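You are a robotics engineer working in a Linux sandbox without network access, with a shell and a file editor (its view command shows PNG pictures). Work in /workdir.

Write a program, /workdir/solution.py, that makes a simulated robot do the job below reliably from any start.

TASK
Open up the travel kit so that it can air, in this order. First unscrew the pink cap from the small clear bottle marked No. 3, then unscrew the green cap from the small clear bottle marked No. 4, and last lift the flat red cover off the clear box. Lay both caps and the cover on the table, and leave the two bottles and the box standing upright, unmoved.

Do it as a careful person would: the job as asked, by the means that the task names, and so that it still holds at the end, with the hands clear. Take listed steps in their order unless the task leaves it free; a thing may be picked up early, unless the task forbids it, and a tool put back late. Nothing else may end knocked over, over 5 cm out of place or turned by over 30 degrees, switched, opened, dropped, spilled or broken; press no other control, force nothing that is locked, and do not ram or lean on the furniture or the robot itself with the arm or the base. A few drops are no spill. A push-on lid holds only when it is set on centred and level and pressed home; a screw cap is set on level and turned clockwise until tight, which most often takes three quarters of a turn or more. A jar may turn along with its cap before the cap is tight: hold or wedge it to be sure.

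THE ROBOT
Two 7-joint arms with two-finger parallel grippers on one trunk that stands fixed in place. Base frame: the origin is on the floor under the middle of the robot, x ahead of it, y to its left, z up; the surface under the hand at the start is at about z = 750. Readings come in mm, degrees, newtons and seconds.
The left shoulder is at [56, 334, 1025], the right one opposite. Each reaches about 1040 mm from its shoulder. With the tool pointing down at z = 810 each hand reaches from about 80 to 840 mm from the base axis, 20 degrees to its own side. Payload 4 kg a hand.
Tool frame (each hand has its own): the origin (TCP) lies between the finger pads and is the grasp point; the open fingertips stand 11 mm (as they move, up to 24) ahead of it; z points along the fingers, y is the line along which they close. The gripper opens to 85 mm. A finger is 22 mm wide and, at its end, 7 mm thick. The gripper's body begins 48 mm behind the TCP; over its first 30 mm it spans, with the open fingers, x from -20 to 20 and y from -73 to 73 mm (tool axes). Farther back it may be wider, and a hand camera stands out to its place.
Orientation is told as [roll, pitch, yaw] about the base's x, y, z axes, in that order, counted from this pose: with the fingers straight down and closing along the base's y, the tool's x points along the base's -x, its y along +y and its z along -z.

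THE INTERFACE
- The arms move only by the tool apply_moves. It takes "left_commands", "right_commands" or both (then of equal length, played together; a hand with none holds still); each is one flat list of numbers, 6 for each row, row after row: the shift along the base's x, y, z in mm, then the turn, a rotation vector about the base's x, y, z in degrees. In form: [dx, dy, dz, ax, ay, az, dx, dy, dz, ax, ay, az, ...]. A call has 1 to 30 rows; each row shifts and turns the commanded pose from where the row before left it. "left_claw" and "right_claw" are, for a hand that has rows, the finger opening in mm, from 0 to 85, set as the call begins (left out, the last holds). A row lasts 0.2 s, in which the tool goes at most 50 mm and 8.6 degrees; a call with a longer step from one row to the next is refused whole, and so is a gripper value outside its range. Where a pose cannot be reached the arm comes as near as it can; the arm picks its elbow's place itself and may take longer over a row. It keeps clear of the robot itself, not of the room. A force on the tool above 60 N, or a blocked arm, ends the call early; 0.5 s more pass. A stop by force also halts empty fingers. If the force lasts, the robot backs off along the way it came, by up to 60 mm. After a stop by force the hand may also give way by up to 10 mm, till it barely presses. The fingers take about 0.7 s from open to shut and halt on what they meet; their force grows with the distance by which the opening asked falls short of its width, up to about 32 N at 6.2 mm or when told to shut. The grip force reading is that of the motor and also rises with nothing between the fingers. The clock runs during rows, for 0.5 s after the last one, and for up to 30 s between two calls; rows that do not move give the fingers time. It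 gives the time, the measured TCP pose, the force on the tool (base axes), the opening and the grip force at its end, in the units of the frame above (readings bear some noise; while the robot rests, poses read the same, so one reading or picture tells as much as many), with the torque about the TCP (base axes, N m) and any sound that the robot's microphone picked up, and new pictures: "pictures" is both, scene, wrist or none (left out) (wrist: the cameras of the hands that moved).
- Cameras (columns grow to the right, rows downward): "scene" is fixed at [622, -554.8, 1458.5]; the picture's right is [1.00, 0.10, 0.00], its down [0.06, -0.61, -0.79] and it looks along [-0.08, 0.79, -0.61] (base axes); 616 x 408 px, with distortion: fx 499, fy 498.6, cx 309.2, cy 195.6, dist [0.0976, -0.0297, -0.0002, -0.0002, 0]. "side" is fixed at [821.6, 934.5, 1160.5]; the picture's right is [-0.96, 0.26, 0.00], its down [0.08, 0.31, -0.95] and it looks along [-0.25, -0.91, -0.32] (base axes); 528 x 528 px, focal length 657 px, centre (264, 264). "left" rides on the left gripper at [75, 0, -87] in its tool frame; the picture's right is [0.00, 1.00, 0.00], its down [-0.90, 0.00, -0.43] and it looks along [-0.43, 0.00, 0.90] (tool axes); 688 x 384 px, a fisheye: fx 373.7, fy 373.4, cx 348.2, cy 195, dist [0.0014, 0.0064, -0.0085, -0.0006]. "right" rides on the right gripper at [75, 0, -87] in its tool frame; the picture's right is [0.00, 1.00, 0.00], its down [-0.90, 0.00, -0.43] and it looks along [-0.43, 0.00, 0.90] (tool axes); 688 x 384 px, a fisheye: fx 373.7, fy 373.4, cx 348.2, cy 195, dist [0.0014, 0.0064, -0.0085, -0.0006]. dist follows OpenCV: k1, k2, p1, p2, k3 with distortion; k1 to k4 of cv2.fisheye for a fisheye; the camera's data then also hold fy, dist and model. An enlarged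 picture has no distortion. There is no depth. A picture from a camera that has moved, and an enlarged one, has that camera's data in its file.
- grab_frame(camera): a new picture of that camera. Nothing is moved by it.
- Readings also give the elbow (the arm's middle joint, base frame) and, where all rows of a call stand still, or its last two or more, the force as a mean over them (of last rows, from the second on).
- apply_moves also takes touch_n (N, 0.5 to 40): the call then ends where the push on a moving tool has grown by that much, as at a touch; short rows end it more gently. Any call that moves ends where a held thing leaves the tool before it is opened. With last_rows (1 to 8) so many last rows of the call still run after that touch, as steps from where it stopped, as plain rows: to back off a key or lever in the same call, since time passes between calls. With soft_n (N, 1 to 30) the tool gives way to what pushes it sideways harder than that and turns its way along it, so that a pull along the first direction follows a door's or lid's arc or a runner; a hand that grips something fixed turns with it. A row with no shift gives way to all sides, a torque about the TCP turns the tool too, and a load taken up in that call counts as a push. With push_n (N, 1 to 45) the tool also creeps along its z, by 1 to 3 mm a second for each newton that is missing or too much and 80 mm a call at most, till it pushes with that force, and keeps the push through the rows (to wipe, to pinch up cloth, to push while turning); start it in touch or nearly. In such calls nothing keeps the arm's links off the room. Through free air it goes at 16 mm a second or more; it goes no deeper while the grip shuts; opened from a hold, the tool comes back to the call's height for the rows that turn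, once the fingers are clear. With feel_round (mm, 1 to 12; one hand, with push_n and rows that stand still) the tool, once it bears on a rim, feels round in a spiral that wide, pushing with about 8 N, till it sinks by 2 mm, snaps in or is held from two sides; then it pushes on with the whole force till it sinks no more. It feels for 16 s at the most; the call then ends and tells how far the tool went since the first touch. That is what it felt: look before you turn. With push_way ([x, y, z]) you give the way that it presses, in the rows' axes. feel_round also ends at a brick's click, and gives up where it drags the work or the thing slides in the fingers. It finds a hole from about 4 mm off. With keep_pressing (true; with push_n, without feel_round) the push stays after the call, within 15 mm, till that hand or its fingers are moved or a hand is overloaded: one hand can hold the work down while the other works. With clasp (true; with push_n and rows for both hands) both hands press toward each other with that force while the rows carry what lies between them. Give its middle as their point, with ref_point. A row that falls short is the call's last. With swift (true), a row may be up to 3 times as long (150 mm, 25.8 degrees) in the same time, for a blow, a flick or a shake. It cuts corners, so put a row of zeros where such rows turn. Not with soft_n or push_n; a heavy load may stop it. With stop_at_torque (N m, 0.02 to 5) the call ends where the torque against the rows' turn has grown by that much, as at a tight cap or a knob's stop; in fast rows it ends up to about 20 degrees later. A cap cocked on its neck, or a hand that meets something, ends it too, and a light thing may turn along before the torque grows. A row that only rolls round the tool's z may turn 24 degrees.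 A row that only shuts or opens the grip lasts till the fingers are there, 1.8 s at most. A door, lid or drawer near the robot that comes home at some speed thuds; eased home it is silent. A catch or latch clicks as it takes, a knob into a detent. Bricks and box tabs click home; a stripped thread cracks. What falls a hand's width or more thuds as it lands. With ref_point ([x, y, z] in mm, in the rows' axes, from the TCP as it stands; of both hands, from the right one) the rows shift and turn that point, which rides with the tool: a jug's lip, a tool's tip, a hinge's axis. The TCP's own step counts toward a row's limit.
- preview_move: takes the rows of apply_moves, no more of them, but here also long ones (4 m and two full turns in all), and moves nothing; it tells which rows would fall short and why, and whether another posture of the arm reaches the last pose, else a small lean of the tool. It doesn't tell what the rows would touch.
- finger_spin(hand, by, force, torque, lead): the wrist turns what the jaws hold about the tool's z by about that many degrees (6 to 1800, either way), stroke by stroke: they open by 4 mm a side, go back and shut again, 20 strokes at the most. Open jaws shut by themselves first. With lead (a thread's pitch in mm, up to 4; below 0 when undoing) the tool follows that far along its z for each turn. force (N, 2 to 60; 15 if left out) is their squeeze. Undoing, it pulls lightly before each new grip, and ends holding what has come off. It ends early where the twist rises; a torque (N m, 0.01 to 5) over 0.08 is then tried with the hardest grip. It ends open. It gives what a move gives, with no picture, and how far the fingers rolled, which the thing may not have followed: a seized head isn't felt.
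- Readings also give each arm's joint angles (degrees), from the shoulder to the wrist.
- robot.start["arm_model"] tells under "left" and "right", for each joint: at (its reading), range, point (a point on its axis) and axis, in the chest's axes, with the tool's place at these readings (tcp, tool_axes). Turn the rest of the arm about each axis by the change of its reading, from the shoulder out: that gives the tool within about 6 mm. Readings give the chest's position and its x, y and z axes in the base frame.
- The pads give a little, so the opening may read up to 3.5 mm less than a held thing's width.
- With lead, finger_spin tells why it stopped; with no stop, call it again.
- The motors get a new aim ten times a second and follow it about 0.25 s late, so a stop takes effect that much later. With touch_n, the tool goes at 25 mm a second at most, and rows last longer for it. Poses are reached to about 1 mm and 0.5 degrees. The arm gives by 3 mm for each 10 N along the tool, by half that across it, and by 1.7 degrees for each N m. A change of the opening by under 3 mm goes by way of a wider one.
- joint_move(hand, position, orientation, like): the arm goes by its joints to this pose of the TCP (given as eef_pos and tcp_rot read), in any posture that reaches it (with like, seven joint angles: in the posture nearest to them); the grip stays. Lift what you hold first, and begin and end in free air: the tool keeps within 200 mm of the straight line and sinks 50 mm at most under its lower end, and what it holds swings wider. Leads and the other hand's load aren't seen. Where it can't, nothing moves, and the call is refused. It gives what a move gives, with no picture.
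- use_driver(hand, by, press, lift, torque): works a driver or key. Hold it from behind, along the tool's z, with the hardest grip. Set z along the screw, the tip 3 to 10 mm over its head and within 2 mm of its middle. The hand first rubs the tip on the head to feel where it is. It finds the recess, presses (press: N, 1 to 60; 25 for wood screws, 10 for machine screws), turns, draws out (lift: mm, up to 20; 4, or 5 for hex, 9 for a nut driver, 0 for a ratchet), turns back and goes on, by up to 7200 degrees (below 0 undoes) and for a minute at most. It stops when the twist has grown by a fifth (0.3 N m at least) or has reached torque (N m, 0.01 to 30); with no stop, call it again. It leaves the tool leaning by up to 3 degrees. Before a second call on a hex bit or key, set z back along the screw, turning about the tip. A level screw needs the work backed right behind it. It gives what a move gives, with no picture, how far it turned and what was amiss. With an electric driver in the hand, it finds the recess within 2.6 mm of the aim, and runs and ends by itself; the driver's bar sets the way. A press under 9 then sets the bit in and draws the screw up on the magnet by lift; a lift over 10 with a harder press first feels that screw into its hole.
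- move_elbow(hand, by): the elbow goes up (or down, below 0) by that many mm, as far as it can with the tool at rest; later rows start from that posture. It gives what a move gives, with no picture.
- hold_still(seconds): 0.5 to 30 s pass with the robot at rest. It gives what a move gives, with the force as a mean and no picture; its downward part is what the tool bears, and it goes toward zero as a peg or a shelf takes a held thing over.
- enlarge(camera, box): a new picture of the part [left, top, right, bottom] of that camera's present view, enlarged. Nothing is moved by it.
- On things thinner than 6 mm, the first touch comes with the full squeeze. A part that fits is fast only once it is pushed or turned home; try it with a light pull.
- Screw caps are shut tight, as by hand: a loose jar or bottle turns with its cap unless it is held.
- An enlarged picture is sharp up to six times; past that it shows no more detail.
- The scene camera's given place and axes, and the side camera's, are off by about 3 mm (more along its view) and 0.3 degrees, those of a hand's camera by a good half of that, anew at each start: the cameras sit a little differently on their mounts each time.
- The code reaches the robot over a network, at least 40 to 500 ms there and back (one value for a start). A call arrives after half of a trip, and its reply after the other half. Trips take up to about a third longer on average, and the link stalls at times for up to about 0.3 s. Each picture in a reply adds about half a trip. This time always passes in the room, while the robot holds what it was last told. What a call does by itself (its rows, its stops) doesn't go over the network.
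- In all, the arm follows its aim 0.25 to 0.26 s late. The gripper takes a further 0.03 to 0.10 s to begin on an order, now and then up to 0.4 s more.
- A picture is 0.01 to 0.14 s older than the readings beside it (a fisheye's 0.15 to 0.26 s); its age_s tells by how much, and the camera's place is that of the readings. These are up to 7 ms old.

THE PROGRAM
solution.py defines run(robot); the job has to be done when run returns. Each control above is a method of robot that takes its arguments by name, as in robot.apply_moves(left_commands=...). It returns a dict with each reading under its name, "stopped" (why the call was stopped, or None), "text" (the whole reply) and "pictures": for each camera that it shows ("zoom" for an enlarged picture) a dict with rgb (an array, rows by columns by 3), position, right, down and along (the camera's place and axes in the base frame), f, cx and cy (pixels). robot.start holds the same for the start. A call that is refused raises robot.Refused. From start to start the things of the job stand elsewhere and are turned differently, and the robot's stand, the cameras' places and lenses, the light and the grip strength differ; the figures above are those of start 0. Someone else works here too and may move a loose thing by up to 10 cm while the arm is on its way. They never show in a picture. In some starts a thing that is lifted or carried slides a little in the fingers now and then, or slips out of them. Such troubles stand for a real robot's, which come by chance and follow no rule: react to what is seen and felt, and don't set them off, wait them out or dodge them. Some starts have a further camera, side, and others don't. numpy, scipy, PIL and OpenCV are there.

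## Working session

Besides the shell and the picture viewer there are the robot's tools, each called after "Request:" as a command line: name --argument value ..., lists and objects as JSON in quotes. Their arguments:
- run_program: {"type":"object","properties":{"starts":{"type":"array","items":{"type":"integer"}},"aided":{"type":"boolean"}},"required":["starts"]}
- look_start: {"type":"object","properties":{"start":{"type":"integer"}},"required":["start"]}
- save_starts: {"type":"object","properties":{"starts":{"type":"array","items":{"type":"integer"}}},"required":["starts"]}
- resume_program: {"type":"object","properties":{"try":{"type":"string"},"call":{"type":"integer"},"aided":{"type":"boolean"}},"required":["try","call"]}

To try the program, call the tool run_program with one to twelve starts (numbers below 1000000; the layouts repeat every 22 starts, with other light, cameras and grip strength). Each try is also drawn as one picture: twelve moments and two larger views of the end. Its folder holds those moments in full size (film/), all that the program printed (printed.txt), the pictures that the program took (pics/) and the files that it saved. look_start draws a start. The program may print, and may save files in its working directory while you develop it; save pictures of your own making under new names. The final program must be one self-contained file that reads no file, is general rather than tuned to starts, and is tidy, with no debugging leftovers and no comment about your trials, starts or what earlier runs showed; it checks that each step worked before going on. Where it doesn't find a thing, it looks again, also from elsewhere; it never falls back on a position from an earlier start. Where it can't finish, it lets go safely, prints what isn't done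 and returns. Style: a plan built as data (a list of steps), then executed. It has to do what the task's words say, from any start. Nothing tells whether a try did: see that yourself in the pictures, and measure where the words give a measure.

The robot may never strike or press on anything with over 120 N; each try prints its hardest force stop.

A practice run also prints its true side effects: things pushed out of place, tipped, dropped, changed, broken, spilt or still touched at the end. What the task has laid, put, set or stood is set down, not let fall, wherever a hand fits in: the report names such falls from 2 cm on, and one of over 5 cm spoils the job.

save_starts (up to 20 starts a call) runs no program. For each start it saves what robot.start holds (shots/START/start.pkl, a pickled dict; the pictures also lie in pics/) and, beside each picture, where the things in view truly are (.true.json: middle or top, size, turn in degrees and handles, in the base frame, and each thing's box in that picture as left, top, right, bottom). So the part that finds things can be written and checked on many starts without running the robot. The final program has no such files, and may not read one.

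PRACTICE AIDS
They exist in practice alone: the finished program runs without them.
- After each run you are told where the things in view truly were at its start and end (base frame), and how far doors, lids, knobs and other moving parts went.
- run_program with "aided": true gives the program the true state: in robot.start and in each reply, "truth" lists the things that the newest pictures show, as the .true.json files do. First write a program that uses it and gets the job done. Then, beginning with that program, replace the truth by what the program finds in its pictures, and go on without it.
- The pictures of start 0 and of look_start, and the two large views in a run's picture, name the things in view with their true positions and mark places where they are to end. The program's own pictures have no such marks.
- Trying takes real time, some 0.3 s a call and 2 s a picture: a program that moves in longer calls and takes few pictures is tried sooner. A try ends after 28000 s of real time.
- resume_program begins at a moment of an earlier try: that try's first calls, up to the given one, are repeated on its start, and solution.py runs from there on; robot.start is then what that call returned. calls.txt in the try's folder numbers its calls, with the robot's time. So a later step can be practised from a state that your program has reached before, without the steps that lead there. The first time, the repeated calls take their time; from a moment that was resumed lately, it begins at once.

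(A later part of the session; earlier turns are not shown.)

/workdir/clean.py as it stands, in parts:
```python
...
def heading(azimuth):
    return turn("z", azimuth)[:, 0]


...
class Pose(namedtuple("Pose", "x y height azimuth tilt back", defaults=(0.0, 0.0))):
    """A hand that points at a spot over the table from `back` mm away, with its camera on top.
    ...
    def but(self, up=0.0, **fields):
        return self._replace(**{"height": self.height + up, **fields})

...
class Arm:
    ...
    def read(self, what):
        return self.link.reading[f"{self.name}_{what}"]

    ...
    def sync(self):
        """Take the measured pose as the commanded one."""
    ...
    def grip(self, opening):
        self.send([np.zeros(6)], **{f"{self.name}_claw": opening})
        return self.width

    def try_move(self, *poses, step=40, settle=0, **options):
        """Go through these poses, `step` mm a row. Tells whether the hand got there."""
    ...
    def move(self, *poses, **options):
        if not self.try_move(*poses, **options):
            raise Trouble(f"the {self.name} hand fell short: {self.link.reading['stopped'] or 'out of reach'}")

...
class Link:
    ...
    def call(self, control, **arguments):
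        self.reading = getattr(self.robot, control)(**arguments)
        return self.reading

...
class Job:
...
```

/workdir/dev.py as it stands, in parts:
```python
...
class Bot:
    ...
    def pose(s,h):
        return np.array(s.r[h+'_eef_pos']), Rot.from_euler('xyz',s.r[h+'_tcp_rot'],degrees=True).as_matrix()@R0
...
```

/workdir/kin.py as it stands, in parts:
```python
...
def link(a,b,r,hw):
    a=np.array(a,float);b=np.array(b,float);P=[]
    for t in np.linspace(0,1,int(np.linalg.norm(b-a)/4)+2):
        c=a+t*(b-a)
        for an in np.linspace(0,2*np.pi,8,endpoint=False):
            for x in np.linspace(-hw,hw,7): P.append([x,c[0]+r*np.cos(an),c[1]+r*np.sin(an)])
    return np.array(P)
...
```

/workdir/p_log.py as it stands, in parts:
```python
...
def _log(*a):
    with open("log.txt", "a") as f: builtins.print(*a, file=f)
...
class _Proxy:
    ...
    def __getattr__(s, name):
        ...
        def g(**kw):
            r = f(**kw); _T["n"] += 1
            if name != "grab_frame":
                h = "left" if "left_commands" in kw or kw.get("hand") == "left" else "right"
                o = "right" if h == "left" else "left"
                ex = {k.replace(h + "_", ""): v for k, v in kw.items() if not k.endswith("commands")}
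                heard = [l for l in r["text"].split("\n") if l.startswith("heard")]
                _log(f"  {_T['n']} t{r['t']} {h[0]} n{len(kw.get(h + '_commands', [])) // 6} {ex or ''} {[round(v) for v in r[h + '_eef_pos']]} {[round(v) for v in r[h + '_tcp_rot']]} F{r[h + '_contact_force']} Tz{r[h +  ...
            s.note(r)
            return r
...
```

Request:
run_program --starts '[0]' --aided true

```text
start 0: the program ran to its end; ended at 529 s after 259 calls; force stops 0; side effects: none; picture: runs/012_start0/film.png
truly, at the start (base frame, mm): travel bottle middle [840.0, 392.0, 790.0], turned -90.0 degrees; travel bottle middle [780.0, -78.0, 790.0], turned -90.0 degrees; travel box middle [520.0, 142.0, 780.0], turned 0.0 degrees; lid middle [520.0, 142.0, 809.0], turned 0.0 degrees; travel bottle cap middle [780.0, -78.0, 823.0], turned -90.0 degrees
truly, at the end (base frame, mm): travel bottle middle [836.0, 393.0, 790.0], turned -100.0 degrees; travel bottle middle [778.0, -77.0, 790.0], turned -92.0 degrees; travel box middle [667.0, 145.0, 780.0], turned -13.0 degrees; lid middle [667.0, 145.0, 809.0], turned -13.0 degrees; travel bottle cap middle [759.0, 256.0, 761.0], turned -71.0 degrees
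truly, parts that move: lens solution bottle flip lid turns from 0 (shut) to 150 (open) degrees: -0 at the start, -0 to -0 on the way, -0 at the end; outlet switch turns from -6 (shut) to 6 (open) degrees: -6 at the start, -6 to -6 on the way, -6 at the end
Stopped: no firm hold. Not done: hold the box; lift the cover off; lay the cover on the table; leave the box standing
```

```bash
cd /workdir; grep -v SEE runs/012_start0/log.txt | sed -E 's/q\[[^]]*\]//; s/Tz[-0-9.]+ //' | cut -c1-170 | head -110
```

```text
      TRUTH bottle [840, 392, 790] y-90.0 t0; bottle [780, -78, 790] y-90.0 t0; box [520, 142, 780] y0.0 t0; lid [520, 142, 809] y0.0 t0; bottle cap [780, -78, 823] y-90.
STEP find the bottles and the box
  1 t4.8 l n20  [471, 369, 1040] [0, 25, 155] F[-0.1, -0.3, 0.3] w85.2/85.3   dl[0.9, -0.6, -0.5] dr[-0.1, 0.0, 0.0]F[-0.1, -0.2, -0.2] 
      TRUTH bottle cap [840, 392, 823] y-90.0 t0
  2 t9.8 r n20  [469, -371, 1041] [0, 25, -155] F[-0.4, -0.1, 0.1] w85.3/85.2   dl[0.6, -0.7, -0.8]F[-0.6, -0.1, -0.1] dr[-1.0, -1.3, 1.3] 
STEP hold the bottle with the pink cap
    STATION left -54 shift [-58. -55.] (28, 58)
  11 t18.7 l n1 {'claw': 75} [471, 369, 1039] [0, 25, 155] F[-0.4, -0.1, -1.0] w75.0/85.3   dl[0.7, -0.7, -0.8] dr[-0.5, -0.8, 1.3]F[-0.9, 0.1, -0.1] 
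  12 t22.6 l n14  [786, 469, 923] [0, 70, 126] F[0.9, 0.5, 0.2] w75.0/85.3   dl[1.5, 2.0, -1.7] dr[-0.4, -0.8, 1.3]F[0.4, 0.5, 0.6] 
  14 t25.3 l n5  [784, 465, 815] [0, 70, 126] F[0.7, -0.2, -0.1] w75.0/85.3   dl[-1.7, 0.1, 0.3] dr[-0.5, -0.9, 1.3]F[-0.2, -0.1, 0.0] 
  16 t29.0 l n5 {'touch_n': 4} [811, 429, 797] [0, 70, 126] F[-0.2, -0.1, -0.6] w75.0/85.3   dl[-0.4, -0.8, -2.3] dr[-0.5, -0.8, 1.3]F[0.4, 0.5, 0.1] 
  18 t32.3 l n4 {'touch_n': 4} [832, 399, 786] [0, 70, 126] F[0.0, 0.8, -0.7] w75.0/85.3   dl[-0.5, -1.2, -0.2] dr[-0.5, -0.8, 1.3]F[0.2, 0.7, -1.4] 
  20 t34.3 l n1 {'touch_n': 4} [833, 400, 786] [0, 70, 126] F[-0.5, 0.1, -1.3] w75.0/85.3   dl[0.2, -0.1, -0.2] dr[-0.5, -0.8, 1.3]F[0.4, -0.6, -0.4] 
  21 t36.5 l n1 {'claw': 0} [833, 400, 785] [0, 70, 126] F[-0.4, 0.2, 0.7] w33.5/85.3   dl[0.1, -0.1, -0.5] dr[-0.5, -0.8, 1.3]F[0.0, -0.3, -0.1] 
  22 t39.3 l n9  [774, 345, 790] [0, 70, 126] F[0.2, 0.7, -0.1] w32.8/85.3   dl[-0.4, -0.5, 0.2] dr[-0.5, -0.8, 1.3]F[0.3, 0.7, 0.7] 
      TRUTH bottle [779, 337, 795] y-102.0 t1; bottle cap [780, 337, 828] y-102.0 t1
  23 t41.6 l n6 {'touch_n': 2.0} [775, 346, 785] [0, 70, 126] F[-0.5, -0.4, 0.8] w32.8/85.3   dl[0.0, 0.0, 0.0] dr[-0.5, -0.8, 1.3]F[-0.1, 0.8, 0.1] STOP stopped in row 6
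      TRUTH bottle [780, 338, 790] y-102.0 t1; bottle cap [781, 337, 824] y-102.0 t1
STEP reach for the pink cap
  24 t43.4 r n1 {'claw': 40} [470, -371, 1041] [0, 25, -155] F[0.4, 0.1, 0.6] w40.7/32.8   dl[0.0, 0.0, 0.0]F[-0.1, -0.1, -0.8] dr[-0.5, -0.8, 1.3] 
  25 t48.5 r n20  [720, 282, 962] [0, 60, -137] F[0.5, -0.7, -1.2] w40.7/32.8   dl[0.0, 0.1, 0.0]F[-0.8, -0.2, 0.6] dr[0.0, 1.3, 5.2] 
  27 t51.6 r n6  [743, 305, 858] [0, 60, -137] F[0.2, 0.1, -1.0] w40.7/32.8   dl[0.0, 0.1, 0.0]F[0.2, 0.0, 0.6] dr[-1.3, -1.7, 1.9] 
  29 t55.0 r n6 {'touch_n': 5} [770, 330, 838] [0, 60, -137] F[-0.5, 0.2, 0.5] w40.7/32.8   dl[0.0, 0.0, 0.0]F[-1.1, -0.6, 0.4] dr[-0.7, -1.4, 2.2] 
STEP unscrew the pink cap
  30 t56.8 r n2  [768, 332, 837] [0, 60, -152] F[-1.0, -0.7, -0.8] w40.7/32.8   dl[-0.1, 0.1, 0.0]F[0.0, 0.7, -0.2] dr[-0.5, -1.0, 1.1] 
  31 t58.4 r n1 {'claw': 0} [768, 332, 838] [0, 60, -152] F[0.6, -1.0, -0.2] w26.0/32.8   dl[-0.2, 0.6, 0.0]F[-1.4, 0.3, -0.2] dr[-0.1, -1.6, 1.7] 
  32 t60.8 r n4  [772, 328, 839] [1, 60, -121] F[2.4, -1.6, 0.7] w26.0/32.8   dl[-0.7, 0.8, 0.4]F[-2.0, 2.7, 0.7] dr[-0.2, -1.4, 2.4] 
  33 t62.2 r n1 {'claw': 38} [772, 328, 839] [0, 60, -122] F[-0.2, -0.2, -0.8] w37.9/32.8   dl[0.0, 0.2, 0.0]F[-0.1, 0.3, -0.1] dr[-0.9, -1.1, 2.6] 
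  34 t64.7 r n4  [768, 333, 838] [0, 60, -151] F[-0.1, 0.6, -0.2] w37.9/32.8   dl[-0.1, 0.4, 0.0]F[0.6, 0.5, -0.1] dr[-0.7, -0.5, 1.5] 
  35 t66.0 r n1 {'claw': 0} [768, 332, 837] [1, 60, -151] F[-0.2, -1.5, -0.3] w25.8/32.8   dl[-0.1, 0.8, 0.0]F[0.6, 0.9, -0.6] dr[-0.5, -1.1, 1.4] 
  36 t68.4 r n4  [772, 328, 838] [1, 60, -121] F[0.2, -3.9, 0.2] w25.8/32.8   dl[-0.4, 1.1, 0.5]F[-0.9, 3.4, -0.6] dr[-0.3, -1.2, 2.0] 
  37 t69.8 r n1 {'claw': 38} [772, 329, 838] [0, 60, -122] F[-0.8, -0.6, -0.2] w38.0/32.8   dl[-0.1, 0.1, -0.1]F[-0.3, -0.7, -0.1] dr[-0.3, -0.0, 2.0] 
  38 t72.2 r n4  [768, 333, 837] [0, 60, -152] F[-0.8, 0.5, -0.7] w38.0/32.8   dl[-0.1, 0.5, 0.0]F[0.7, -0.4, 0.4] dr[-0.2, -0.4, 1.3] 
  39 t73.7 r n1 {'claw': 0} [768, 333, 837] [0, 60, -152] F[0.4, -0.8, -0.1] w26.0/32.8   dl[-0.1, 0.7, 0.0]F[-0.3, 1.0, -0.5] dr[-0.1, -0.9, 1.0] 
  40 t76.0 r n4  [772, 328, 838] [1, 60, -121] F[2.0, -1.6, 0.8] w26.0/32.8   dl[-0.7, 0.3, 0.0]F[-2.1, 2.5, -0.6] dr[-0.6, -1.3, 1.2] 
      TRUTH bottle cap [779, 339, 824] y-12.0 t0
  41 t77.4 r n1 {'claw': 38} [771, 329, 836] [1, 60, -121] F[-0.7, 0.2, -0.9] w37.8/32.8   dl[0.0, 0.3, 0.1]F[0.5, 0.3, -0.1] dr[-1.8, 0.2, 0.1] 
  42 t79.9 r n4  [767, 333, 837] [0, 60, -152] F[0.5, 0.1, 1.0] w37.8/32.8   dl[-0.1, 0.4, 0.1]F[0.0, -0.5, 0.6] dr[-1.0, -0.6, 1.3] 
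  43 t81.3 r n1 {'claw': 0} [768, 333, 838] [0, 60, -152] F[-0.7, -1.3, 0.5] w26.4/32.8   dl[0.0, 0.7, 0.3]F[-0.4, 0.1, 0.3] dr[-0.6, -0.9, 2.3] 
  44 t83.6 r n4  [772, 328, 838] [1, 60, -121] F[0.4, -2.2, 0.5] w26.4/32.8   dl[-0.2, 0.8, 0.0]F[-1.5, 2.3, -0.2] dr[-0.4, -1.2, 2.1] 
  45 t85.0 r n1 {'claw': 38} [772, 329, 838] [1, 60, -121] F[0.4, -0.1, -0.1] w38.3/32.8   dl[-0.1, 0.1, 0.1]F[-0.3, -0.2, 1.3] dr[-0.8, -0.0, 2.0] 
  46 t87.5 r n4  [767, 333, 837] [0, 60, -151] F[-0.2, -0.6, 0.2] w38.3/32.8   dl[-0.1, 0.5, 0.0]F[0.0, 0.8, -0.5] dr[-1.2, -0.1, 0.7] 
  47 t88.9 r n1 {'claw': 0} [767, 333, 837] [1, 60, -151] F[-0.5, -1.5, 0.2] w26.4/32.8   dl[-0.1, 0.7, 0.0]F[-0.4, -0.4, 0.9] dr[-1.1, -0.4, 1.1] 
  48 t91.2 r n4  [772, 328, 837] [1, 60, -121] F[1.5, -1.6, 0.8] w26.4/32.8   dl[-0.4, 0.8, 0.1]F[-2.2, 1.9, 0.3] dr[-0.9, -1.0, 1.1] 
  49 t92.8 r n1 {'claw': 38} [771, 330, 838] [1, 60, -121] F[0.2, -0.3, -1.1] w38.6/32.8   dl[0.0, 0.3, 0.1]F[-0.1, -0.2, -0.2] dr[-1.7, 0.7, 1.2] 
  50 t95.3 r n4  [768, 333, 838] [0, 60, -152] F[0.6, 0.3, 0.1] w38.6/32.8   dl[-0.2, 0.5, 0.1]F[-0.5, -0.5, 0.5] dr[-0.8, -0.2, 2.0] 
  51 t96.9 r n1 {'claw': 0} [768, 333, 838] [0, 60, -152] F[0.1, 0.0, -0.2] w25.9/32.8   dl[-0.1, 0.6, 0.1]F[0.1, 0.5, -0.1] dr[-0.6, -0.6, 2.3] 
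  52 t99.3 r n4  [772, 328, 839] [1, 60, -121] F[2.4, -0.7, 0.8] w25.9/32.8   dl[-0.6, 0.4, 0.1]F[-1.7, 0.5, 0.3] dr[-0.8, -1.1, 2.5] 
  53 t100.7 r n1 {'claw': 38} [772, 329, 838] [0, 60, -122] F[0.0, -0.5, -0.7] w38.0/32.8   dl[0.0, 0.4, 0.1]F[0.0, -0.3, -0.7] dr[-0.6, -0.0, 2.1] 
  54 t103.2 r n4  [768, 334, 838] [0, 60, -152] F[0.1, -0.2, 0.4] w38.0/32.8   dl[-0.1, 0.5, 0.1]F[-0.2, -0.3, 0.5] dr[-0.3, -0.0, 2.5] 
  55 t104.7 r n1 {'claw': 0} [768, 333, 838] [0, 60, -152] F[-0.2, -0.3, -0.1] w26.2/32.8   dl[-0.1, 0.6, 0.1]F[-0.5, 0.3, 0.5] dr[-0.3, -0.3, 2.5] 
  56 t107.2 r n4  [772, 328, 839] [0, 60, -121] F[1.8, -1.1, 0.1] w26.2/32.8   dl[-0.4, 0.3, 0.1]F[-1.9, 0.6, 1.5] dr[-0.5, -0.9, 2.5] 
  57 t108.6 r n1 {'claw': 38} [771, 329, 839] [0, 60, -121] F[-0.2, 0.1, -0.5] w38.0/32.8   dl[0.0, 0.2, 0.1]F[0.7, 0.2, 0.3] dr[-1.6, 0.2, 2.4] 
  58 t111.0 r n4  [768, 334, 840] [0, 60, -151] F[-0.2, 0.0, 0.0] w38.0/32.8   dl[-0.1, 0.5, 0.1]F[0.1, -0.6, -0.6] dr[-0.4, -0.0, 3.7] 
  59 t112.5 r n1 {'claw': 0} [768, 333, 838] [0, 60, -152] F[-0.3, -1.1, 0.2] w26.1/32.8   dl[0.0, 0.6, 0.1]F[0.7, 0.5, -0.6] dr[-0.6, -0.1, 1.5] 
  60 t114.9 r n4  [772, 328, 838] [0, 60, -121] F[0.6, -2.0, 0.4] w26.1/32.8   dl[-0.3, 0.7, 0.2]F[-1.1, 2.8, 0.6] dr[-0.7, -0.6, 1.6] 
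  61 t116.3 r n1 {'claw': 38} [772, 329, 838] [0, 60, -122] F[0.1, 0.2, 0.1] w38.0/32.8   dl[-0.1, 0.1, 0.1]F[-0.6, -0.6, 0.9] dr[-0.5, 0.4, 1.9] 
  62 t118.8 r n4  [768, 334, 837] [0, 60, -151] F[0.2, 0.4, 0.0] w38.0/32.8   dl[-0.1, 0.4, 0.1]F[0.4, 0.6, -0.1] dr[-0.7, 0.5, 1.2] 
  63 t120.4 r n1 {'claw': 0} [768, 334, 837] [1, 60, -151] F[1.1, -0.6, -0.1] w26.4/32.8   dl[-0.1, 0.8, 0.1]F[-1.5, 1.6, 0.3] dr[-0.7, 0.2, 1.4] 
  64 t122.7 r n4  [772, 328, 838] [1, 60, -121] F[0.9, -1.6, 0.4] w26.4/32.8   dl[-0.2, 0.6, 0.2]F[-1.1, 0.8, 0.5] dr[-0.6, -0.6, 1.4] 
  65 t124.1 r n1 {'claw': 38} [772, 329, 838] [0, 60, -121] F[-0.4, 0.5, 0.1] w37.8/32.8   dl[-0.1, 0.1, 0.2]F[0.6, -0.6, 0.4] dr[-0.8, -0.3, 1.4] 
  66 t126.5 r n4  [768, 333, 837] [0, 60, -151] F[1.1, 0.4, -0.9] w37.8/32.8   dl[-0.1, 0.4, 0.2]F[0.2, -0.2, 0.9] dr[-0.6, -0.2, 0.6] 
  67 t128.0 r n1 {'claw': 0} [768, 333, 838] [0, 60, -151] F[-0.4, 0.0, 0.7] w26.4/32.8   dl[-0.1, 0.6, 0.2]F[-0.4, 0.8, 0.4] dr[-0.4, -0.1, 1.9] 
  68 t130.9 r n7  [772, 328, 838] [1, 60, -121] F[1.7, -0.9, -1.4] w26.4/32.8   dl[-0.3, 0.5, 0.4]F[-0.2, 1.6, 0.8] dr[-0.7, -0.5, 2.2] 
  69 t133.1 r n6  [772, 328, 839] [1, 60, -121] F[1.9, -0.5, -2.7] w26.4/32.8   dl[-0.6, 0.1, 1.1]F[-1.8, -0.2, 3.4] dr[-0.9, -1.0, -1.0] 
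      TRUTH bottle cap [779, 339, 827] y-162.0 t1
  70 t136.4 r n9 {'touch_n': 4} [771, 328, 841] [1, 59, -122] F[1.0, -0.5, -1.9] w26.4/32.8   dl[-1.7, -0.9, 2.7]F[-1.4, 0.6, 2.8] dr[0.0, 0.0, 0.0] STOP stopped in row 9
      TRUTH bottle [778, 338, 792] y-101.0 t1
  71 t137.6 r n1  [772, 328, 838] [0, 60, -122] F[-2.2, -1.6, 1.3] w26.4/32.8   dl[-0.9, 0.3, 0.2]F[1.9, 2.5, -1.8] dr[-0.6, -0.9, 1.9] 
  72 t139.1 r n1 {'claw': 38} [773, 329, 835] [-1, 60, -123] F[0.3, -0.5, 0.0] w38.1/32.8   dl[-1.8, -1.6, 1.3]F[0.4, 0.0, 0.4] dr[0.3, -0.3, -1.0] 
  73 t141.6 r n4  [768, 333, 834] [0, 60, -152] F[0.3, 0.1, -1.2] w38.1/32.8   dl[-1.8, -1.4, 1.4]F[0.3, -0.3, -0.4] dr[-0.7, -0.3, -1.6] 
  74 t143.0 r n1 {'claw': 0} [768, 333, 835] [0, 60, -152] F[0.7, -0.9, -0.2] w26.6/32.8   dl[-1.8, -1.2, 1.4]F[-0.5, 1.2, -0.6] dr[-0.3, -0.7, -1.0] 
  75 t145.9 r n7  [772, 328, 836] [0, 60, -122] F[-1.7, -0.5, 0.3] w26.6/32.8   dl[-1.4, -1.7, 1.5]F[0.7, 0.6, 0.6] dr[-0.4, -0.8, -0.6] 
  76 t148.1 r n6  [772, 329, 837] [0, 60, -122] F[0.3, 0.1, -2.6] w26.6/32.8   dl[-1.7, -1.2, 2.9]F[-0.1, -0.1, 2.7] dr[-0.9, -0.3, -3.6] 
  77 t149.5 r n1  [772, 329, 837] [0, 60, -122] F[-1.4, -0.5, -0.9] w26.6/32.8   dl[-1.0, -0.5, 2.7]F[1.6, 0.2, 2.8] dr[-0.2, -0.0, 0.5] 
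  78 t150.9 r n1 {'claw': 38} [772, 328, 836] [-1, 60, -123] F[0.7, -0.3, 0.5] w38.3/32.8   dl[-1.8, -1.4, 1.3]F[0.1, 0.1, -0.4] dr[-0.2, -0.6, -0.1] 
  79 t153.7 r n4  [769, 332, 834] [0, 60, -152] F[0.5, 0.2, -0.2] w38.3/32.8   dl[-1.6, -1.4, 1.5]F[0.1, 0.0, -0.3] dr[0.5, -1.5, -1.5] 
  80 t155.2 r n1 {'claw': 0} [769, 332, 835] [0, 60, -152] F[-1.0, 1.1, 0.5] w26.3/32.8   dl[-1.4, -1.7, 1.3]F[-0.8, -1.0, 0.5] dr[0.4, -1.4, -1.2] 
  81 t158.2 r n7  [773, 328, 835] [0, 60, -122] F[-1.7, 1.2, -0.7] w26.3/32.8   dl[-1.1, -1.8, 1.6]F[2.2, -0.7, 1.0] dr[-0.0, -0.9, -1.0] 
  82 t160.4 r n6  [772, 329, 836] [0, 60, -122] F[-0.9, 0.1, -2.9] w26.3/32.8   dl[-1.6, -1.0, 2.2]F[0.2, 0.3, 3.6] dr[-0.4, -0.0, -4.4] 
  83 t161.6 r n1  [772, 328, 836] [0, 60, -122] F[0.0, -1.0, -0.5] w26.3/32.8   dl[-1.8, -1.4, 1.8]F[0.1, 1.5, 1.7] dr[-0.6, -0.4, -0.8] 
  84 t163.1 r n1 {'claw': 38} [773, 329, 836] [0, 60, -122] F[0.4, -0.1, -0.6] w37.9/32.8   dl[-1.4, -1.5, 1.4]F[0.2, 0.5, -0.6] dr[0.2, -0.0, -0.4] 
  85 t165.4 r n4  [769, 333, 836] [-1, 60, -153] F[0.0, 0.1, 0.3] w37.9/32.8   dl[-1.5, -1.3, 1.5]F[0.1, 0.9, -1.1] dr[0.4, -0.8, 0.1] 
  86 t167.1 r n1 {'claw': 0} [768, 332, 835] [0, 60, -152] F[-0.4, 0.6, -0.9] w26.1/32.8   dl[-1.4, -1.4, 1.4]F[0.0, 0.4, -0.6] dr[-0.2, -1.1, -1.0] 
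  87 t170.0 r n7  [772, 328, 835] [0, 60, -122] F[-0.5, -0.2, 1.9] w26.1/32.8   dl[-1.2, -1.7, 1.1]F[1.3, 0.8, -0.6] dr[-0.2, -0.5, -1.4] 
  88 t172.2 r n6  [773, 329, 839] [0, 60, -122] F[0.0, 0.4, 0.0] w26.1/32.8   dl[-1.4, -1.4, 1.4]F[0.4, 0.4, 0.1] dr[0.3, -0.0, -1.6] 
      TRUTH bottle cap [778, 338, 832] y-72.0 t1
  89 t175.0 r n9 {'touch_n': 4} [773, 329, 866] [0, 60, -122] F[0.4, 0.4, 0.8] w26.1/32.8   dl[-1.4, -1.4, 1.5]F[0.2, -0.6, 0.0] dr[0.1, 0.2, -0.5] 
      TRUTH bottle cap [778, 338, 859] y-72.0 t1
STEP lay the pink cap on the table
  90 t178.5 r n11  [754, 249, 787] [0, 60, -120] F[0.0, -0.2, 0.3] w26.1/32.8   dl[-1.4, -1.3, 1.6]F[0.0, 0.2, 1.3] dr[0.9, -0.6, 0.8] 
      TRUTH bottle cap [760, 258, 780] y-70.0 t1
  91 t182.3 r n21 {'touch_n': 2.0} [753, 248, 772] [0, 60, -120] F[0.4, -0.4, 0.9] w26.1/32.8   dl[-1.4, -1.4, 1.5]F[0.8, 1.4, 0.4] dr[0.0, 0.0, 0.0] STOP stopped in row 
      TRUTH bottle cap [759, 258, 765] y-70.0 t1
  92 t183.7 r n1 {'claw': 50} [754, 249, 771] [0, 60, -120] F[-0.5, -0.4, 0.2] w50.2/32.8   dl[-1.4, -1.4, 1.5]F[0.2, -0.2, -0.9] dr[0.3, 0.8, -0.5] 
      TRUTH bottle cap [759, 256, 761] y-71.0 t0
  93 t185.9 r n6  [718, 188, 811] [0, 60, -120] F[0.2, 0.3, -0.5] w50.2/32.8   dl[-1.5, -1.5, 1.4]F[0.4, 0.0, 0.1] dr[-0.1, -0.3, -1.7] 
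  94 t187.5 r n3  [720, 187, 921] [0, 60, -120] F[0.0, -0.3, 0.0] w50.2/32.8   dl[-1.5, -1.5, 1.4]F[-0.1, -0.5, 0.0] dr[1.5, -0.7, 0.9] 
  95 t192.8 r n21  [472, -369, 1038] [0, 25, -155] F[0.6, -0.5, 0.2] w50.2/32.8   dl[-1.4, -1.5, 1.4]F[0.7, 0.0, -0.6] dr[2.0, 1.0, -1.6] 
STEP leave the bottle of the pink cap standing
  96 t195.7 l n9  [830, 398, 792] [0, 70, 126] F[0.7, 0.7, -0.6] w32.2/50.2   dl[-2.6, -2.3, 1.8] dr[2.0, 1.0, -1.6]F[-0.7, -0.7, -0.1] 
      TRUTH bottle [834, 393, 796] y-100.0 t0
  97 t197.9 l n6 {'touch_n': 2.0} [832, 398, 786] [0, 70, 126] F[-0.2, 0.2, 0.5] w32.2/50.2   dl[-1.1, -1.9, 2.0] dr[2.0, 1.0, -1.6]F[0.0, 0.7, 0.1] 
      TRUTH bottle [836, 393, 790] y-100.0 t0
  98 t199.5 l n1 {'claw': 75} [832, 398, 785] [0, 70, 126] F[-0.5, -0.3, -0.3] w75.0/50.2   dl[-1.1, -2.1, 1.3] dr[2.0, 1.0, -1.6]F[-0.2, -0.2, 0.1] 
  99 t201.7 l n6  [786, 463, 812] [0, 70, 126] F[-0.4, 0.7, -0.5] w75.0/50.2   dl[-1.1, -1.5, -0.3] dr[2.0, 1.0, -1.6]F[-0.8, -0.6, -0.3] 
  100 t203.3 l n3  [785, 464, 920] [0, 70, 126] F[0.2, 0.0, 0.4] w75.0/50.2   dl[-1.5, -0.1, 0.2] dr[2.1, 1.1, -1.6]F[-0.8, 0.8, 0.1] 
  101 t207.2 l n14  [468, 369, 1040] [0, 25, 155] F[0.0, 0.4, 0.5] w75.6/50.2   dl[-2.2, -1.2, -0.5] dr[2.0, 1.0, -1.7]F[-0.5, 0.1, -0.4] 
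STEP hold the bottle with the green cap
    STATION right 72 shift [0. 0.] (-52, -8)
```

```bash
cd /workdir; sed -n '/STEP hold the box/,$p' runs/012_start0/log.txt | sed -E 's/Tz[-0-9.]+ //; s/ dl\[[^]]*\]F\[[^]]*\]//' | cut -c1-230 | head -70
```

```text
STEP hold the box
    SEE 178 cover h59.5 views 4 [518.5 139.3] yaw 0.2 s 0.97 err [-1.5 -2.7]
  179 t360.5 r n1 {'claw': 85} [468, -368, 1044] [0, 25, -155] F[0.1, 0.5, 0.1] w85.5/49.7 q[-43, 2, -25, 110, -21, 50, 54]  dr[-1.9, 1.8, 3.5] 
  180 t369.8 r n18  [375, 139, 931] [0, 60, -179] F[0.1, 0.0, 0.1] w85.5/49.7 q[74, 43, -15, 101, 81, 71, -140]  dr[-3.0, 0.4, 2.8] 
    SEE 181 cover h59.5 views 1 [519.1 144.3] yaw 0.1 s 0.97 err [-0.9  2.3]
  182 t372.7 r n5  [377, 143, 821] [0, 61, -180] F[0.3, 0.8, -0.2] w85.5/49.7 q[76, 56, -12, 100, 88, 69, -154]  dr[-1.0, -1.0, 2.7] 
    SEE 183 cover h59.5 views 1 [512.8 144.3] yaw 0.3 s 0.93 err [-7.2  2.3]
  184 t376.1 r n4 {'touch_n': 4} [410, 145, 799] [0, 61, -180] F[0.4, -0.5, 0.5] w85.5/49.7 q[73, 59, -10, 98, 92, 66, -154]  dr[-0.5, 1.2, 3.1] 
    SEE 185 cover h59.5 views 1 [515.  144.2] yaw 0.3 s 0.93 err [-5.   2.2]
  186 t379.8 r n10 {'touch_n': 4} [452, 145, 776] [0, 61, -180] F[-0.4, -0.5, 0.0] w85.5/49.7 q[70, 62, -8, 95, 96, 63, -154]  dr[-1.4, 1.5, 3.3] 
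  187 t381.8 r n1 {'claw': 0} [452, 145, 776] [0, 61, -180] F[0.0, 0.2, -1.2] w0.0/49.7 q[70, 62, -8, 95, 96, 63, -154]  dr[-1.5, 1.6, 3.5] 
      TRUTH box [553, 147, 780] y1.0 t0; lid [553, 147, 809] y1.0 t0
  188 t383.8 r n1 {'claw': 85} [452, 145, 776] [0, 61, -180] F[-0.5, 0.5, -0.6] w85.2/49.7 q[70, 62, -8, 95, 96, 63, -154]  dr[-1.5, 1.6, 3.5] 
  189 t386.0 r n6  [383, 146, 817] [0, 61, -180] F[0.2, 0.5, 0.4] w85.2/49.7 q[75, 57, -11, 99, 89, 68, -153]  dr[0.1, 2.5, 3.5] 
  190 t387.6 r n3  [383, 147, 924] [0, 60, -180] F[0.5, 0.4, -0.3] w85.2/49.7 q[74, 44, -14, 99, 82, 70, -140]  dr[0.5, 3.5, 4.0] 
  191 t393.5 r n18  [472, -370, 1044] [0, 26, -155] F[-0.3, -0.1, 0.0] w85.2/49.7 q[81, -13, 89, 112, -2, 47, 37]  dr[2.5, 0.4, 4.3] 
    SEE 195 cover h59.5 views 4 [551.7 144.7] yaw 1.8 s 0.97 err [-1.3 -2.3]
  196 t397.8 r n1 {'claw': 85} [473, -370, 1044] [0, 26, -155] F[0.2, -0.1, 0.5] w85.2/49.7 q[81, -13, 89, 112, -2, 46, 37]  dr[2.6, 0.5, 4.3] 
  197 t403.7 r n18  [409, 141, 933] [0, 60, -178] F[0.5, 0.3, -0.8] w85.2/49.7 q[81, 41, 2, 101, 78, 58, -136]  dr[-2.2, 0.9, 4.6] 
    SEE 198 cover h59.5 views 1 [552.4 149.4] yaw 1.7 s 0.97 err [-0.6  2.4]
  199 t406.6 r n5  [411, 147, 822] [0, 60, -178] F[-0.5, 0.0, -0.4] w85.2/49.7 q[83, 55, 5, 100, 85, 54, -152]  dr[-0.4, 1.6, 3.4] 
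    SEE 200 cover h59.5 views 1 [546.2 148.8] yaw 1.8 s 0.93 err [-6.8  1.8]
  201 t410.0 r n4 {'touch_n': 4} [444, 146, 799] [0, 60, -178] F[-1.1, -0.2, 0.7] w85.2/49.7 q[80, 58, 7, 98, 89, 51, -154]  dr[-0.6, 0.6, 3.0] 
    SEE 202 cover h59.5 views 1 [548.3 149. ] yaw 1.7 s 0.93 err [-4.7  2. ]
  203 t413.8 r n10 {'touch_n': 4} [487, 149, 775] [0, 60, -178] F[0.1, 0.2, 0.2] w85.2/49.7 q[76, 62, 8, 94, 92, 48, -154]  dr[-0.4, 1.7, 2.6] 
  204 t416.2 r n1 {'claw': 0} [487, 150, 776] [0, 60, -178] F[-0.3, 0.2, -0.5] w0.0/49.7 q[76, 62, 8, 94, 92, 48, -154]  dr[-0.4, 2.6, 3.1] 
      TRUTH box [590, 154, 780] y3.0 t0; lid [590, 154, 809] y3.0 t0
  205 t418.0 r n1 {'claw': 85} [487, 150, 776] [0, 60, -178] F[-0.8, 0.2, 0.3] w85.3/49.7 q[76, 62, 8, 94, 92, 48, -154]  dr[-0.4, 2.6, 3.1] 
  206 t420.2 r n6  [416, 149, 816] [0, 60, -178] F[-0.7, 1.0, 0.0] w85.3/49.7 q[82, 56, 5, 100, 86, 54, -152]  dr[-0.2, 3.6, 2.9] 
  207 t421.8 r n3  [414, 148, 924] [0, 60, -178] F[-1.0, -0.2, 0.6] w85.3/49.7 q[81, 43, 3, 100, 79, 57, -137]  dr[-2.6, 3.0, 3.9] 
  208 t427.7 r n18  [470, -368, 1042] [-1, 25, -155] F[0.3, -0.8, 0.5] w85.3/49.7 q[82, -15, 87, 112, 2, 47, 32]  dr[0.0, 1.7, 2.3] 
    SEE 212 cover h59.5 views 4 [588.6 152.1] yaw 3.7 s 0.97 err [-1.4 -1.9]
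  213 t432.0 r n1 {'claw': 85} [470, -368, 1042] [0, 25, -155] F[-0.9, -0.3, 1.4] w85.3/49.7 q[82, -15, 87, 112, 2, 46, 32]  dr[-0.1, 2.0, 2.0] 
  214 t437.9 r n18  [446, 144, 930] [0, 60, -176] F[-0.6, 0.2, -0.8] w85.3/49.7 q[92, 44, 26, 101, 72, 39, -132]  dr[-2.0, 0.8, 1.7] 
    SEE 215 cover h59.5 views 1 [589.4 156.5] yaw 3.5 s 0.96 err [-0.6  2.5]
  216 t440.7 r n5  [448, 148, 821] [0, 61, -176] F[-0.5, -0.6, -0.5] w85.3/49.7 q[92, 58, 27, 101, 81, 35, -151]  dr[-0.6, 0.5, 2.6] 
    SEE 217 cover h59.5 views 1 [582.5 155.9] yaw 3.4 s 0.92 err [-7.5  1.9]
  218 t444.0 r n4 {'touch_n': 4} [482, 150, 797] [0, 61, -176] F[0.3, 0.3, 0.3] w85.3/49.7 q[89, 62, 28, 97, 84, 33, -153]  dr[1.2, 0.7, 0.6] 
    SEE 219 cover h59.5 views 1 [584.6 156. ] yaw 3.6 s 0.92 err [-5.4  2. ]
  220 t447.8 r n10 {'touch_n': 4} [524, 154, 774] [0, 61, -176] F[-0.2, -0.5, 0.5] w85.3/49.7 q[85, 66, 29, 93, 87, 30, -155]  dr[0.2, 1.6, 1.1] 
  221 t449.7 r n1 {'claw': 0} [524, 154, 774] [0, 61, -176] F[-0.5, -0.5, 1.0] w68.7/49.7 q[85, 66, 29, 93, 87, 30, -155]  dr[0.1, 1.5, 1.5] 
      TRUTH box [598, 154, 780] y-6.0 t0; lid [598, 154, 809] y-6.0 t0
  222 t451.1 r n1 {'claw': 85} [524, 154, 773] [0, 61, -176] F[0.4, 0.4, 1.1] w85.2/49.7 q[85, 66, 29, 93, 88, 30, -156]  dr[0.6, 1.5, 0.7] 
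      TRUTH box [602, 150, 780] y-12.0 t0; lid [602, 150, 809] y-12.0 t0
  223 t453.3 r n6  [451, 150, 816] [0, 61, -176] F[-0.4, 0.1, 0.4] w85.2/49.7 q[92, 59, 26, 100, 82, 35, -152]  dr[-1.9, 2.1, 2.2] 
  224 t454.9 r n3  [452, 150, 923] [0, 60, -176] F[0.2, 0.4, -0.6] w85.2/49.7 q[91, 45, 25, 100, 74, 40, -133]  dr[-0.5, 2.0, 3.2] 
  225 t461.0 r n18  [468, -368, 1042] [0, 26, -155] F[-0.2, -0.5, 0.2] w85.2/49.7 q[46, 1, 67, 113, -25, 51, 60]  dr[-2.2, 2.2, 1.5] 
    SEE 229 cover h59.5 views 4 [600.4 148.4] yaw -11.4 s 0.97 err [-1.6 -1.6]
  230 t465.3 r n1 {'claw': 85} [468, -367, 1041] [0, 26, -155] F[-0.1, 0.3, 0.0] w85.2/49.7 q[46, 1, 67, 113, -25, 51, 60]  dr[-2.0, 2.7, 1.2] 
  231 t471.3 r n17  [462, 175, 929] [0, 60, 169] F[0.5, -0.7, 0.3] w85.2/49.7 q[92, 55, 32, 78, 44, 54, -113]  dr[-0.3, -1.5, 0.4] 
    SEE 232 cover h59.5 views 1 [601.7 152.9] yaw -11.3 s 0.97 err [-0.3  2.9]
  233 t474.1 r n5  [463, 183, 820] [0, 60, 169] F[0.2, -1.0, -0.1] w85.2/49.7 q[92, 67, 32, 76, 43, 48, -121]  dr[-0.3, 2.7, 1.8] 
    SEE 234 cover h59.5 views 1 [595.1 154. ] yaw -11.3 s 0.93 err [-6.9  4. ]
  235 t477.4 r n4 {'touch_n': 4} [494, 177, 796] [0, 60, 169] F[-0.5, 1.0, -0.1] w85.2/49.7 q[89, 70, 33, 75, 44, 45, -122]  dr[-0.7, 3.5, 0.5] 
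    SEE 236 cover h59.5 views 1 [596.5 153.5] yaw -11.3 s 0.93 err [-5.5  3.5]
  237 t481.2 r n10 {'touch_n': 4} [536, 168, 772] [0, 60, 169] F[-0.7, 0.2, -0.7] w85.2/49.7 q[85, 73, 34, 73, 44, 41, -122]  dr[-0.7, 2.5, -0.8] 
  238 t483.0 r n1 {'claw': 0} [535, 168, 772] [0, 60, 169] F[-0.3, 0.5, 0.1] w0.0/49.7 q[85, 73, 34, 73, 44, 41, -122]  dr[-1.2, 2.8, -0.4] 
      TRUTH box [634, 147, 780] y-13.0 t0; lid [634, 147, 809] y-13.0 t0
  239 t485.0 r n1 {'claw': 85} [535, 168, 772] [0, 60, 169] F[-0.1, 0.9, 1.4] w85.1/49.7 q[85, 73, 34, 73, 44, 41, -122]  dr[-1.1, 2.8, -0.4] 
  240 t487.2 r n6  [467, 182, 815] [0, 60, 169] F[0.1, 0.2, -0.9] w85.1/49.7 q[92, 67, 33, 76, 42, 47, -121]  dr[-0.1, 2.6, 1.7] 
  241 t488.8 r n3  [467, 182, 920] [0, 60, 169] F[0.0, -0.7, -1.0] w85.1/49.7 q[92, 56, 31, 77, 43, 53, -112]  dr[-0.2, 2.8, 0.5] 
  242 t494.6 r n17  [468, -367, 1037] [-1, 26, -155] F[-0.3, 0.1, 0.1] w85.1/49.7 q[82, -19, 85, 113, 7, 46, 26]  dr[-2.5, 2.9, -2.7] 
    SEE 246 cover h59.5 views 4 [632.7 145.7] yaw -12.4 s 0.97 err [-1.3 -1.3]
  247 t498.9 r n1 {'claw': 85} [467, -367, 1037] [0, 25, -155] F[0.0, 1.3, -0.6] w85.1/49.7 q[82, -18, 85, 113, 7, 46, 26]  dr[-2.6, 2.9, -2.6] 
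  248 t504.7 r n17  [494, 178, 927] [0, 60, 168] F[0.1, 0.3, 0.3] w85.1/49.7 q[91, 58, 38, 74, 37, 51, -107]  dr[-0.7, 2.1, -1.6] 
    SEE 249 cover h59.5 views 1 [633.9 150.3] yaw -12.6 s 0.97 err [-0.1  3.3]
  250 t507.5 r n5  [495, 183, 819] [0, 61, 168] F[0.4, 1.2, -0.3] w85.1/49.7 q[91, 69, 38, 73, 36, 46, -115]  dr[-1.3, 1.9, 0.6] 
    SEE 251 cover h59.5 views 1 [627.2 151.2] yaw -12.7 s 0.93 err [-6.8  4.2]
  252 t510.9 r n4 {'touch_n': 4} [528, 176, 797] [0, 60, 168] F[-0.1, -0.6, -0.3] w85.1/49.7 q[88, 72, 38, 71, 36, 43, -115]  dr[-0.2, 2.8, 1.2] 
    SEE 253 cover h59.5 views 1 [629.1 150.4] yaw -12.6 s 0.93 err [-4.9  3.4]
```

View /workdir/runs/012_start0/film.png

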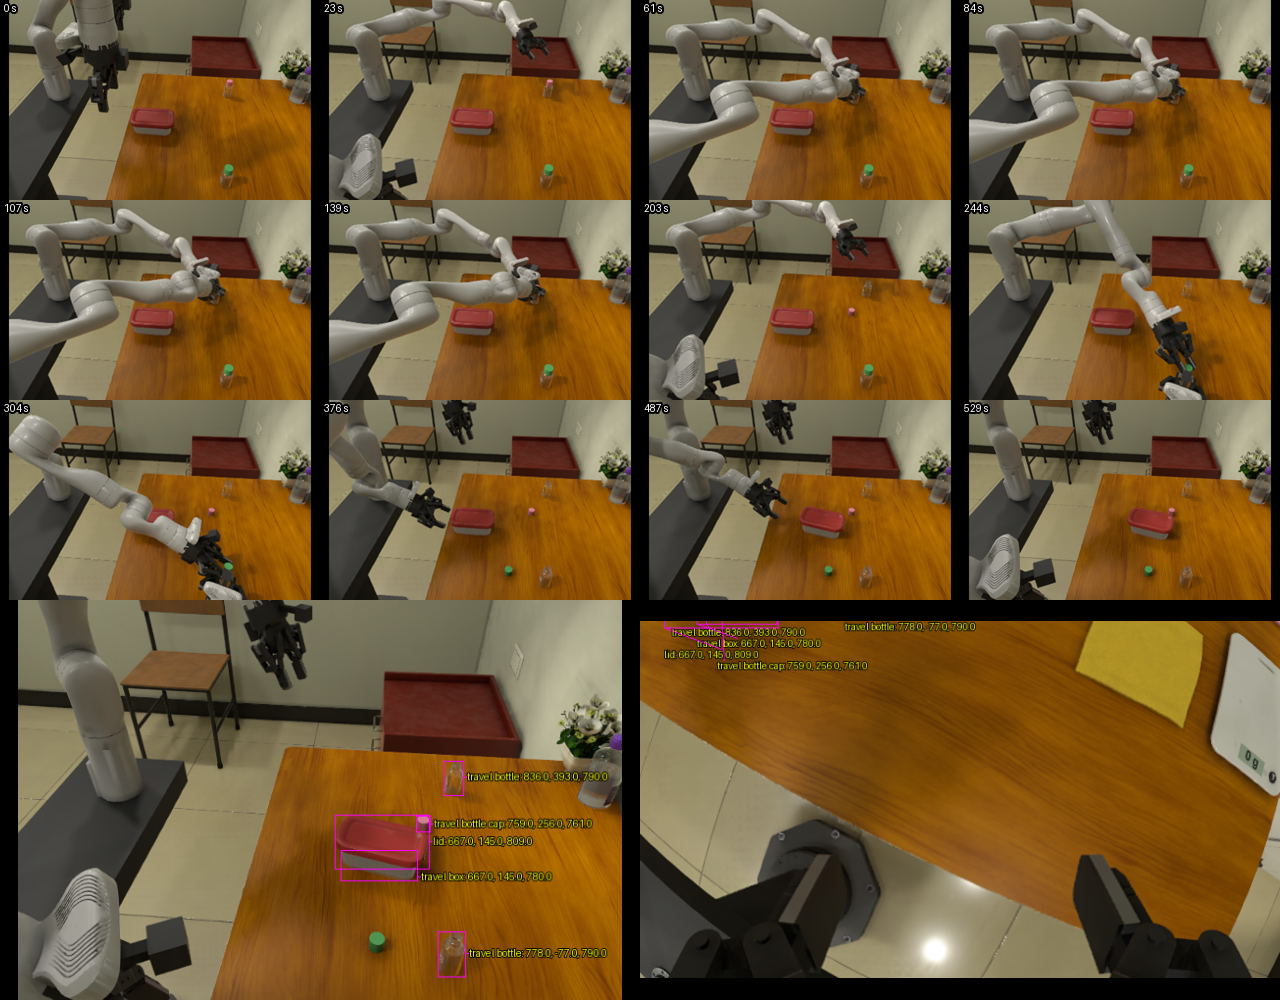

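```bash
cd /workdir; cat > x1.py <<'E'

def _box(job):
    t=[t for t in job.link.reading.get('truth',[]) if t['name']=='travel box'][0]
    return np.array(t['centre'][:2]), t['yaw']
def _run(robot):
    job=Job(robot); L=job.left
    for a in job.arms: a.move(a.rest)
    robot.grab_frame(camera='scene')
    first=True
    for tilt,h in((60,16),(60,13),(66,15),(54,12),(70,16)):
        xy,yaw=_box(job)
        P=lambda d: Pose(*(xy+d*heading(yaw)[:2]),h,yaw,tilt,13)
        if first: L.move(P(-52).but(up=100,back=100)); first=False
        L.move(P(-52).but(back=60),step=20); L.sync()
        L.move(P(-52),step=8)
        for d in range(-50,-20,2):
            ok=L.try_move(P(d),step=2,touch_n=3)
            now=_box(job)[0]
            _log('EXP',tilt,h,d,now-xy,ok)
            if np.linalg.norm(now-xy)>1.9 or not ok: break
        if (tilt,h)==(60,13):
            job.link.call('enlarge',camera='side',box=[0,0,528,528])
        L.move(L.pose.but(back=60),step=15)
    for d in(-40,-44,-47,-50,-52,-54,-56,-58):
        xy,yaw=_box(job); tilt,h=60,14
        P=lambda d: Pose(*(xy+d*heading(yaw)[:2]),h,yaw,tilt,13)
        L.move(P(d).but(back=40),step=10); L.sync(); L.move(P(d),step=6)
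        w=L.grip(72); _log('EXP grip',d,w,L.read('grasp_force'),_box(job)[0]-xy); L.grip(85)
        L.move(L.pose.but(back=40),step=10)
E
cat clean.py p_log.py x1.py > solution.py
```

```text
(no output)
```

Request:
run_program --starts '[1]' --aided true

```text
start 1: the program crashed; ended at 45 s after 27 calls; force stops 0; side effects: none; picture: runs/013_start1/film.png
truly, at the start (base frame, mm): travel bottle middle [790.0, 151.0, 790.0], turned -90.0 degrees; travel bottle middle [730.0, -319.0, 790.0], turned -90.0 degrees; travel box middle [470.0, -99.0, 780.0], turned 0.0 degrees; lid middle [470.0, -99.0, 809.0], turned 0.0 degrees; travel bottle cap middle [790.0, 151.0, 823.0], turned -90.0 degrees; travel bottle cap middle [730.0, -319.0, 823.0], turned -90.0 degrees
truly, at the end (base frame, mm): travel bottle middle [790.0, 151.0, 790.0], turned -90.0 degrees; travel bottle middle [730.0, -319.0, 790.0], turned -90.0 degrees; travel box middle [476.0, -99.0, 780.0], turned 0.0 degrees; lid middle [476.0, -99.0, 809.0], turned 0.0 degrees; travel bottle cap middle [730.0, -319.0, 823.0], turned -90.0 degrees; travel bottle cap middle [790.0, 151.0, 823.0], turned -90.0 degrees
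Traceback (most recent call last):
  File "solution.py", line 701, in run
    try: _run(_Proxy(robot))
         ~~~~^^^^^^^^^^^^^^^
  File "solution.py", line 725, in _run
    job.link.call('enlarge',camera='side',box=[0,0,528,528])
    ~~~~~~~~~~~~~^^^^^^^^^^^^^^^^^^^^^^^^^^^^^^^^^^^^^^^^^^^
  File "solution.py", line 304, in call
    self.reading = getattr(self.robot, control)(**arguments)
                   ~~~~~~~~~~~~~~~~~~~~~~~~~~~~^^^^^^^^^^^^^
  File "solution.py", line 677, in g
    _log(f"  {_T['n']} t{r['t']} {h[0]} n{len(kw.get(h + '_commands', [])) // 6} {ex or ''} {[round(v) for v in r[h + '_eef_pos']]} {[round(v) for v in r[h + '_tcp_rot']]} F{r[h + '_contact_force']} Tz{r[h + '_ft_torque'][2]} w{r[h + '_width']}/{r[o + '_width']} q{[int(v) for v in r[h + '_joint angles']]}", *heard, _drift(r, h, kw), ("STOP " + r["stopped"][:140]) if r["stopped"] else "")
                         ~^^^^^
KeyError: 't'
```

```bash
cd /workdir; D=$(ls -d runs/* | tail -1); grep -E "EXP|STOP|Trace|Error" $D/log.txt | cut -c1-150
```

```text
EXP 60 16 -50 [0. 0.] True
EXP 60 16 -48 [0. 0.] True
EXP 60 16 -46 [0. 0.] True
EXP 60 16 -44 [0. 0.] True
EXP 60 16 -42 [0. 0.] True
EXP 60 16 -40 [0. 0.] True
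EXP 60 16 -38 [0. 0.] True
EXP 60 16 -36 [1. 0.] True
EXP 60 16 -34 [4. 0.] True
EXP 60 13 -50 [0. 0.] True
EXP 60 13 -48 [0. 0.] True
EXP 60 13 -46 [0. 0.] True
EXP 60 13 -44 [0. 0.] True
EXP 60 13 -42 [0. 0.] True
EXP 60 13 -40 [0. 0.] True
EXP 60 13 -38 [0. 0.] True
EXP 60 13 -36 [2. 0.] True
Traceback (most recent call last):
KeyError: 't'
```

```bash
cd /workdir; sed -i 's/if name != "grab_frame":/if name not in ("grab_frame", "enlarge"):/' p_log.py; sed -i 's/for tilt,h in((60,16),(60,13),(66,15),(54,12),(70,16)):/for tilt,h in((60,19),(64,15)):/; s/for d in range(-50,-20,2):/for d in range(-44,-20,2):/' x1.py; cat clean.py p_log.py x1.py > solution.py
```

```text
(no output)
```

Request:
run_program --starts '[1]' --aided true

```text
start 1: the program ran to its end; ended at 91 s after 62 calls; force stops 0; side effects: none; picture: runs/014_start1/film.png
truly, at the start (base frame, mm): travel bottle middle [790.0, 151.0, 790.0], turned -90.0 degrees; travel bottle middle [730.0, -319.0, 790.0], turned -90.0 degrees; travel box middle [470.0, -99.0, 780.0], turned 0.0 degrees; lid middle [470.0, -99.0, 809.0], turned 0.0 degrees; travel bottle cap middle [790.0, 151.0, 823.0], turned -90.0 degrees; travel bottle cap middle [730.0, -319.0, 823.0], turned -90.0 degrees
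truly, at the end (base frame, mm): travel bottle middle [790.0, 151.0, 790.0], turned -90.0 degrees; travel bottle middle [730.0, -319.0, 790.0], turned -90.0 degrees; travel box middle [480.0, -100.0, 780.0], turned 0.0 degrees; lid middle [480.0, -100.0, 809.0], turned 0.0 degrees; travel bottle cap middle [730.0, -319.0, 823.0], turned -90.0 degrees
```

```bash
cd /workdir; D=$(ls -d runs/* | tail -1); grep -E "EXP|STOP|Trace|Error" $D/log.txt | cut -c1-150
```

```text
EXP 60 19 -44 [0. 0.] True
EXP 60 19 -42 [0. 0.] True
EXP 60 19 -40 [0. 0.] True
EXP 60 19 -38 [1. 0.] True
EXP 60 19 -36 [2. 0.] True
EXP 64 15 -44 [0. 0.] True
EXP 64 15 -42 [0. 0.] True
EXP 64 15 -40 [0. 0.] True
EXP 64 15 -38 [0. 0.] True
EXP 64 15 -36 [0. 0.] True
EXP 64 15 -34 [1. 1.] True
EXP 64 15 -32 [3. 1.] True
EXP grip -40 77.3 13.9 [1. 0.]
EXP grip -44 77.3 13.6 [0. 1.]
EXP grip -47 76.5 13.9 [ 1. -1.]
EXP grip -50 76.6 14.4 [ 0. -1.]
EXP grip -52 76.5 11.7 [ 0. -1.]
EXP grip -54 76.5 11.0 [0. 0.]
EXP grip -56 76.2 11.0 [1. 0.]
EXP grip -58 72.6 0.6 [1. 0.]
```

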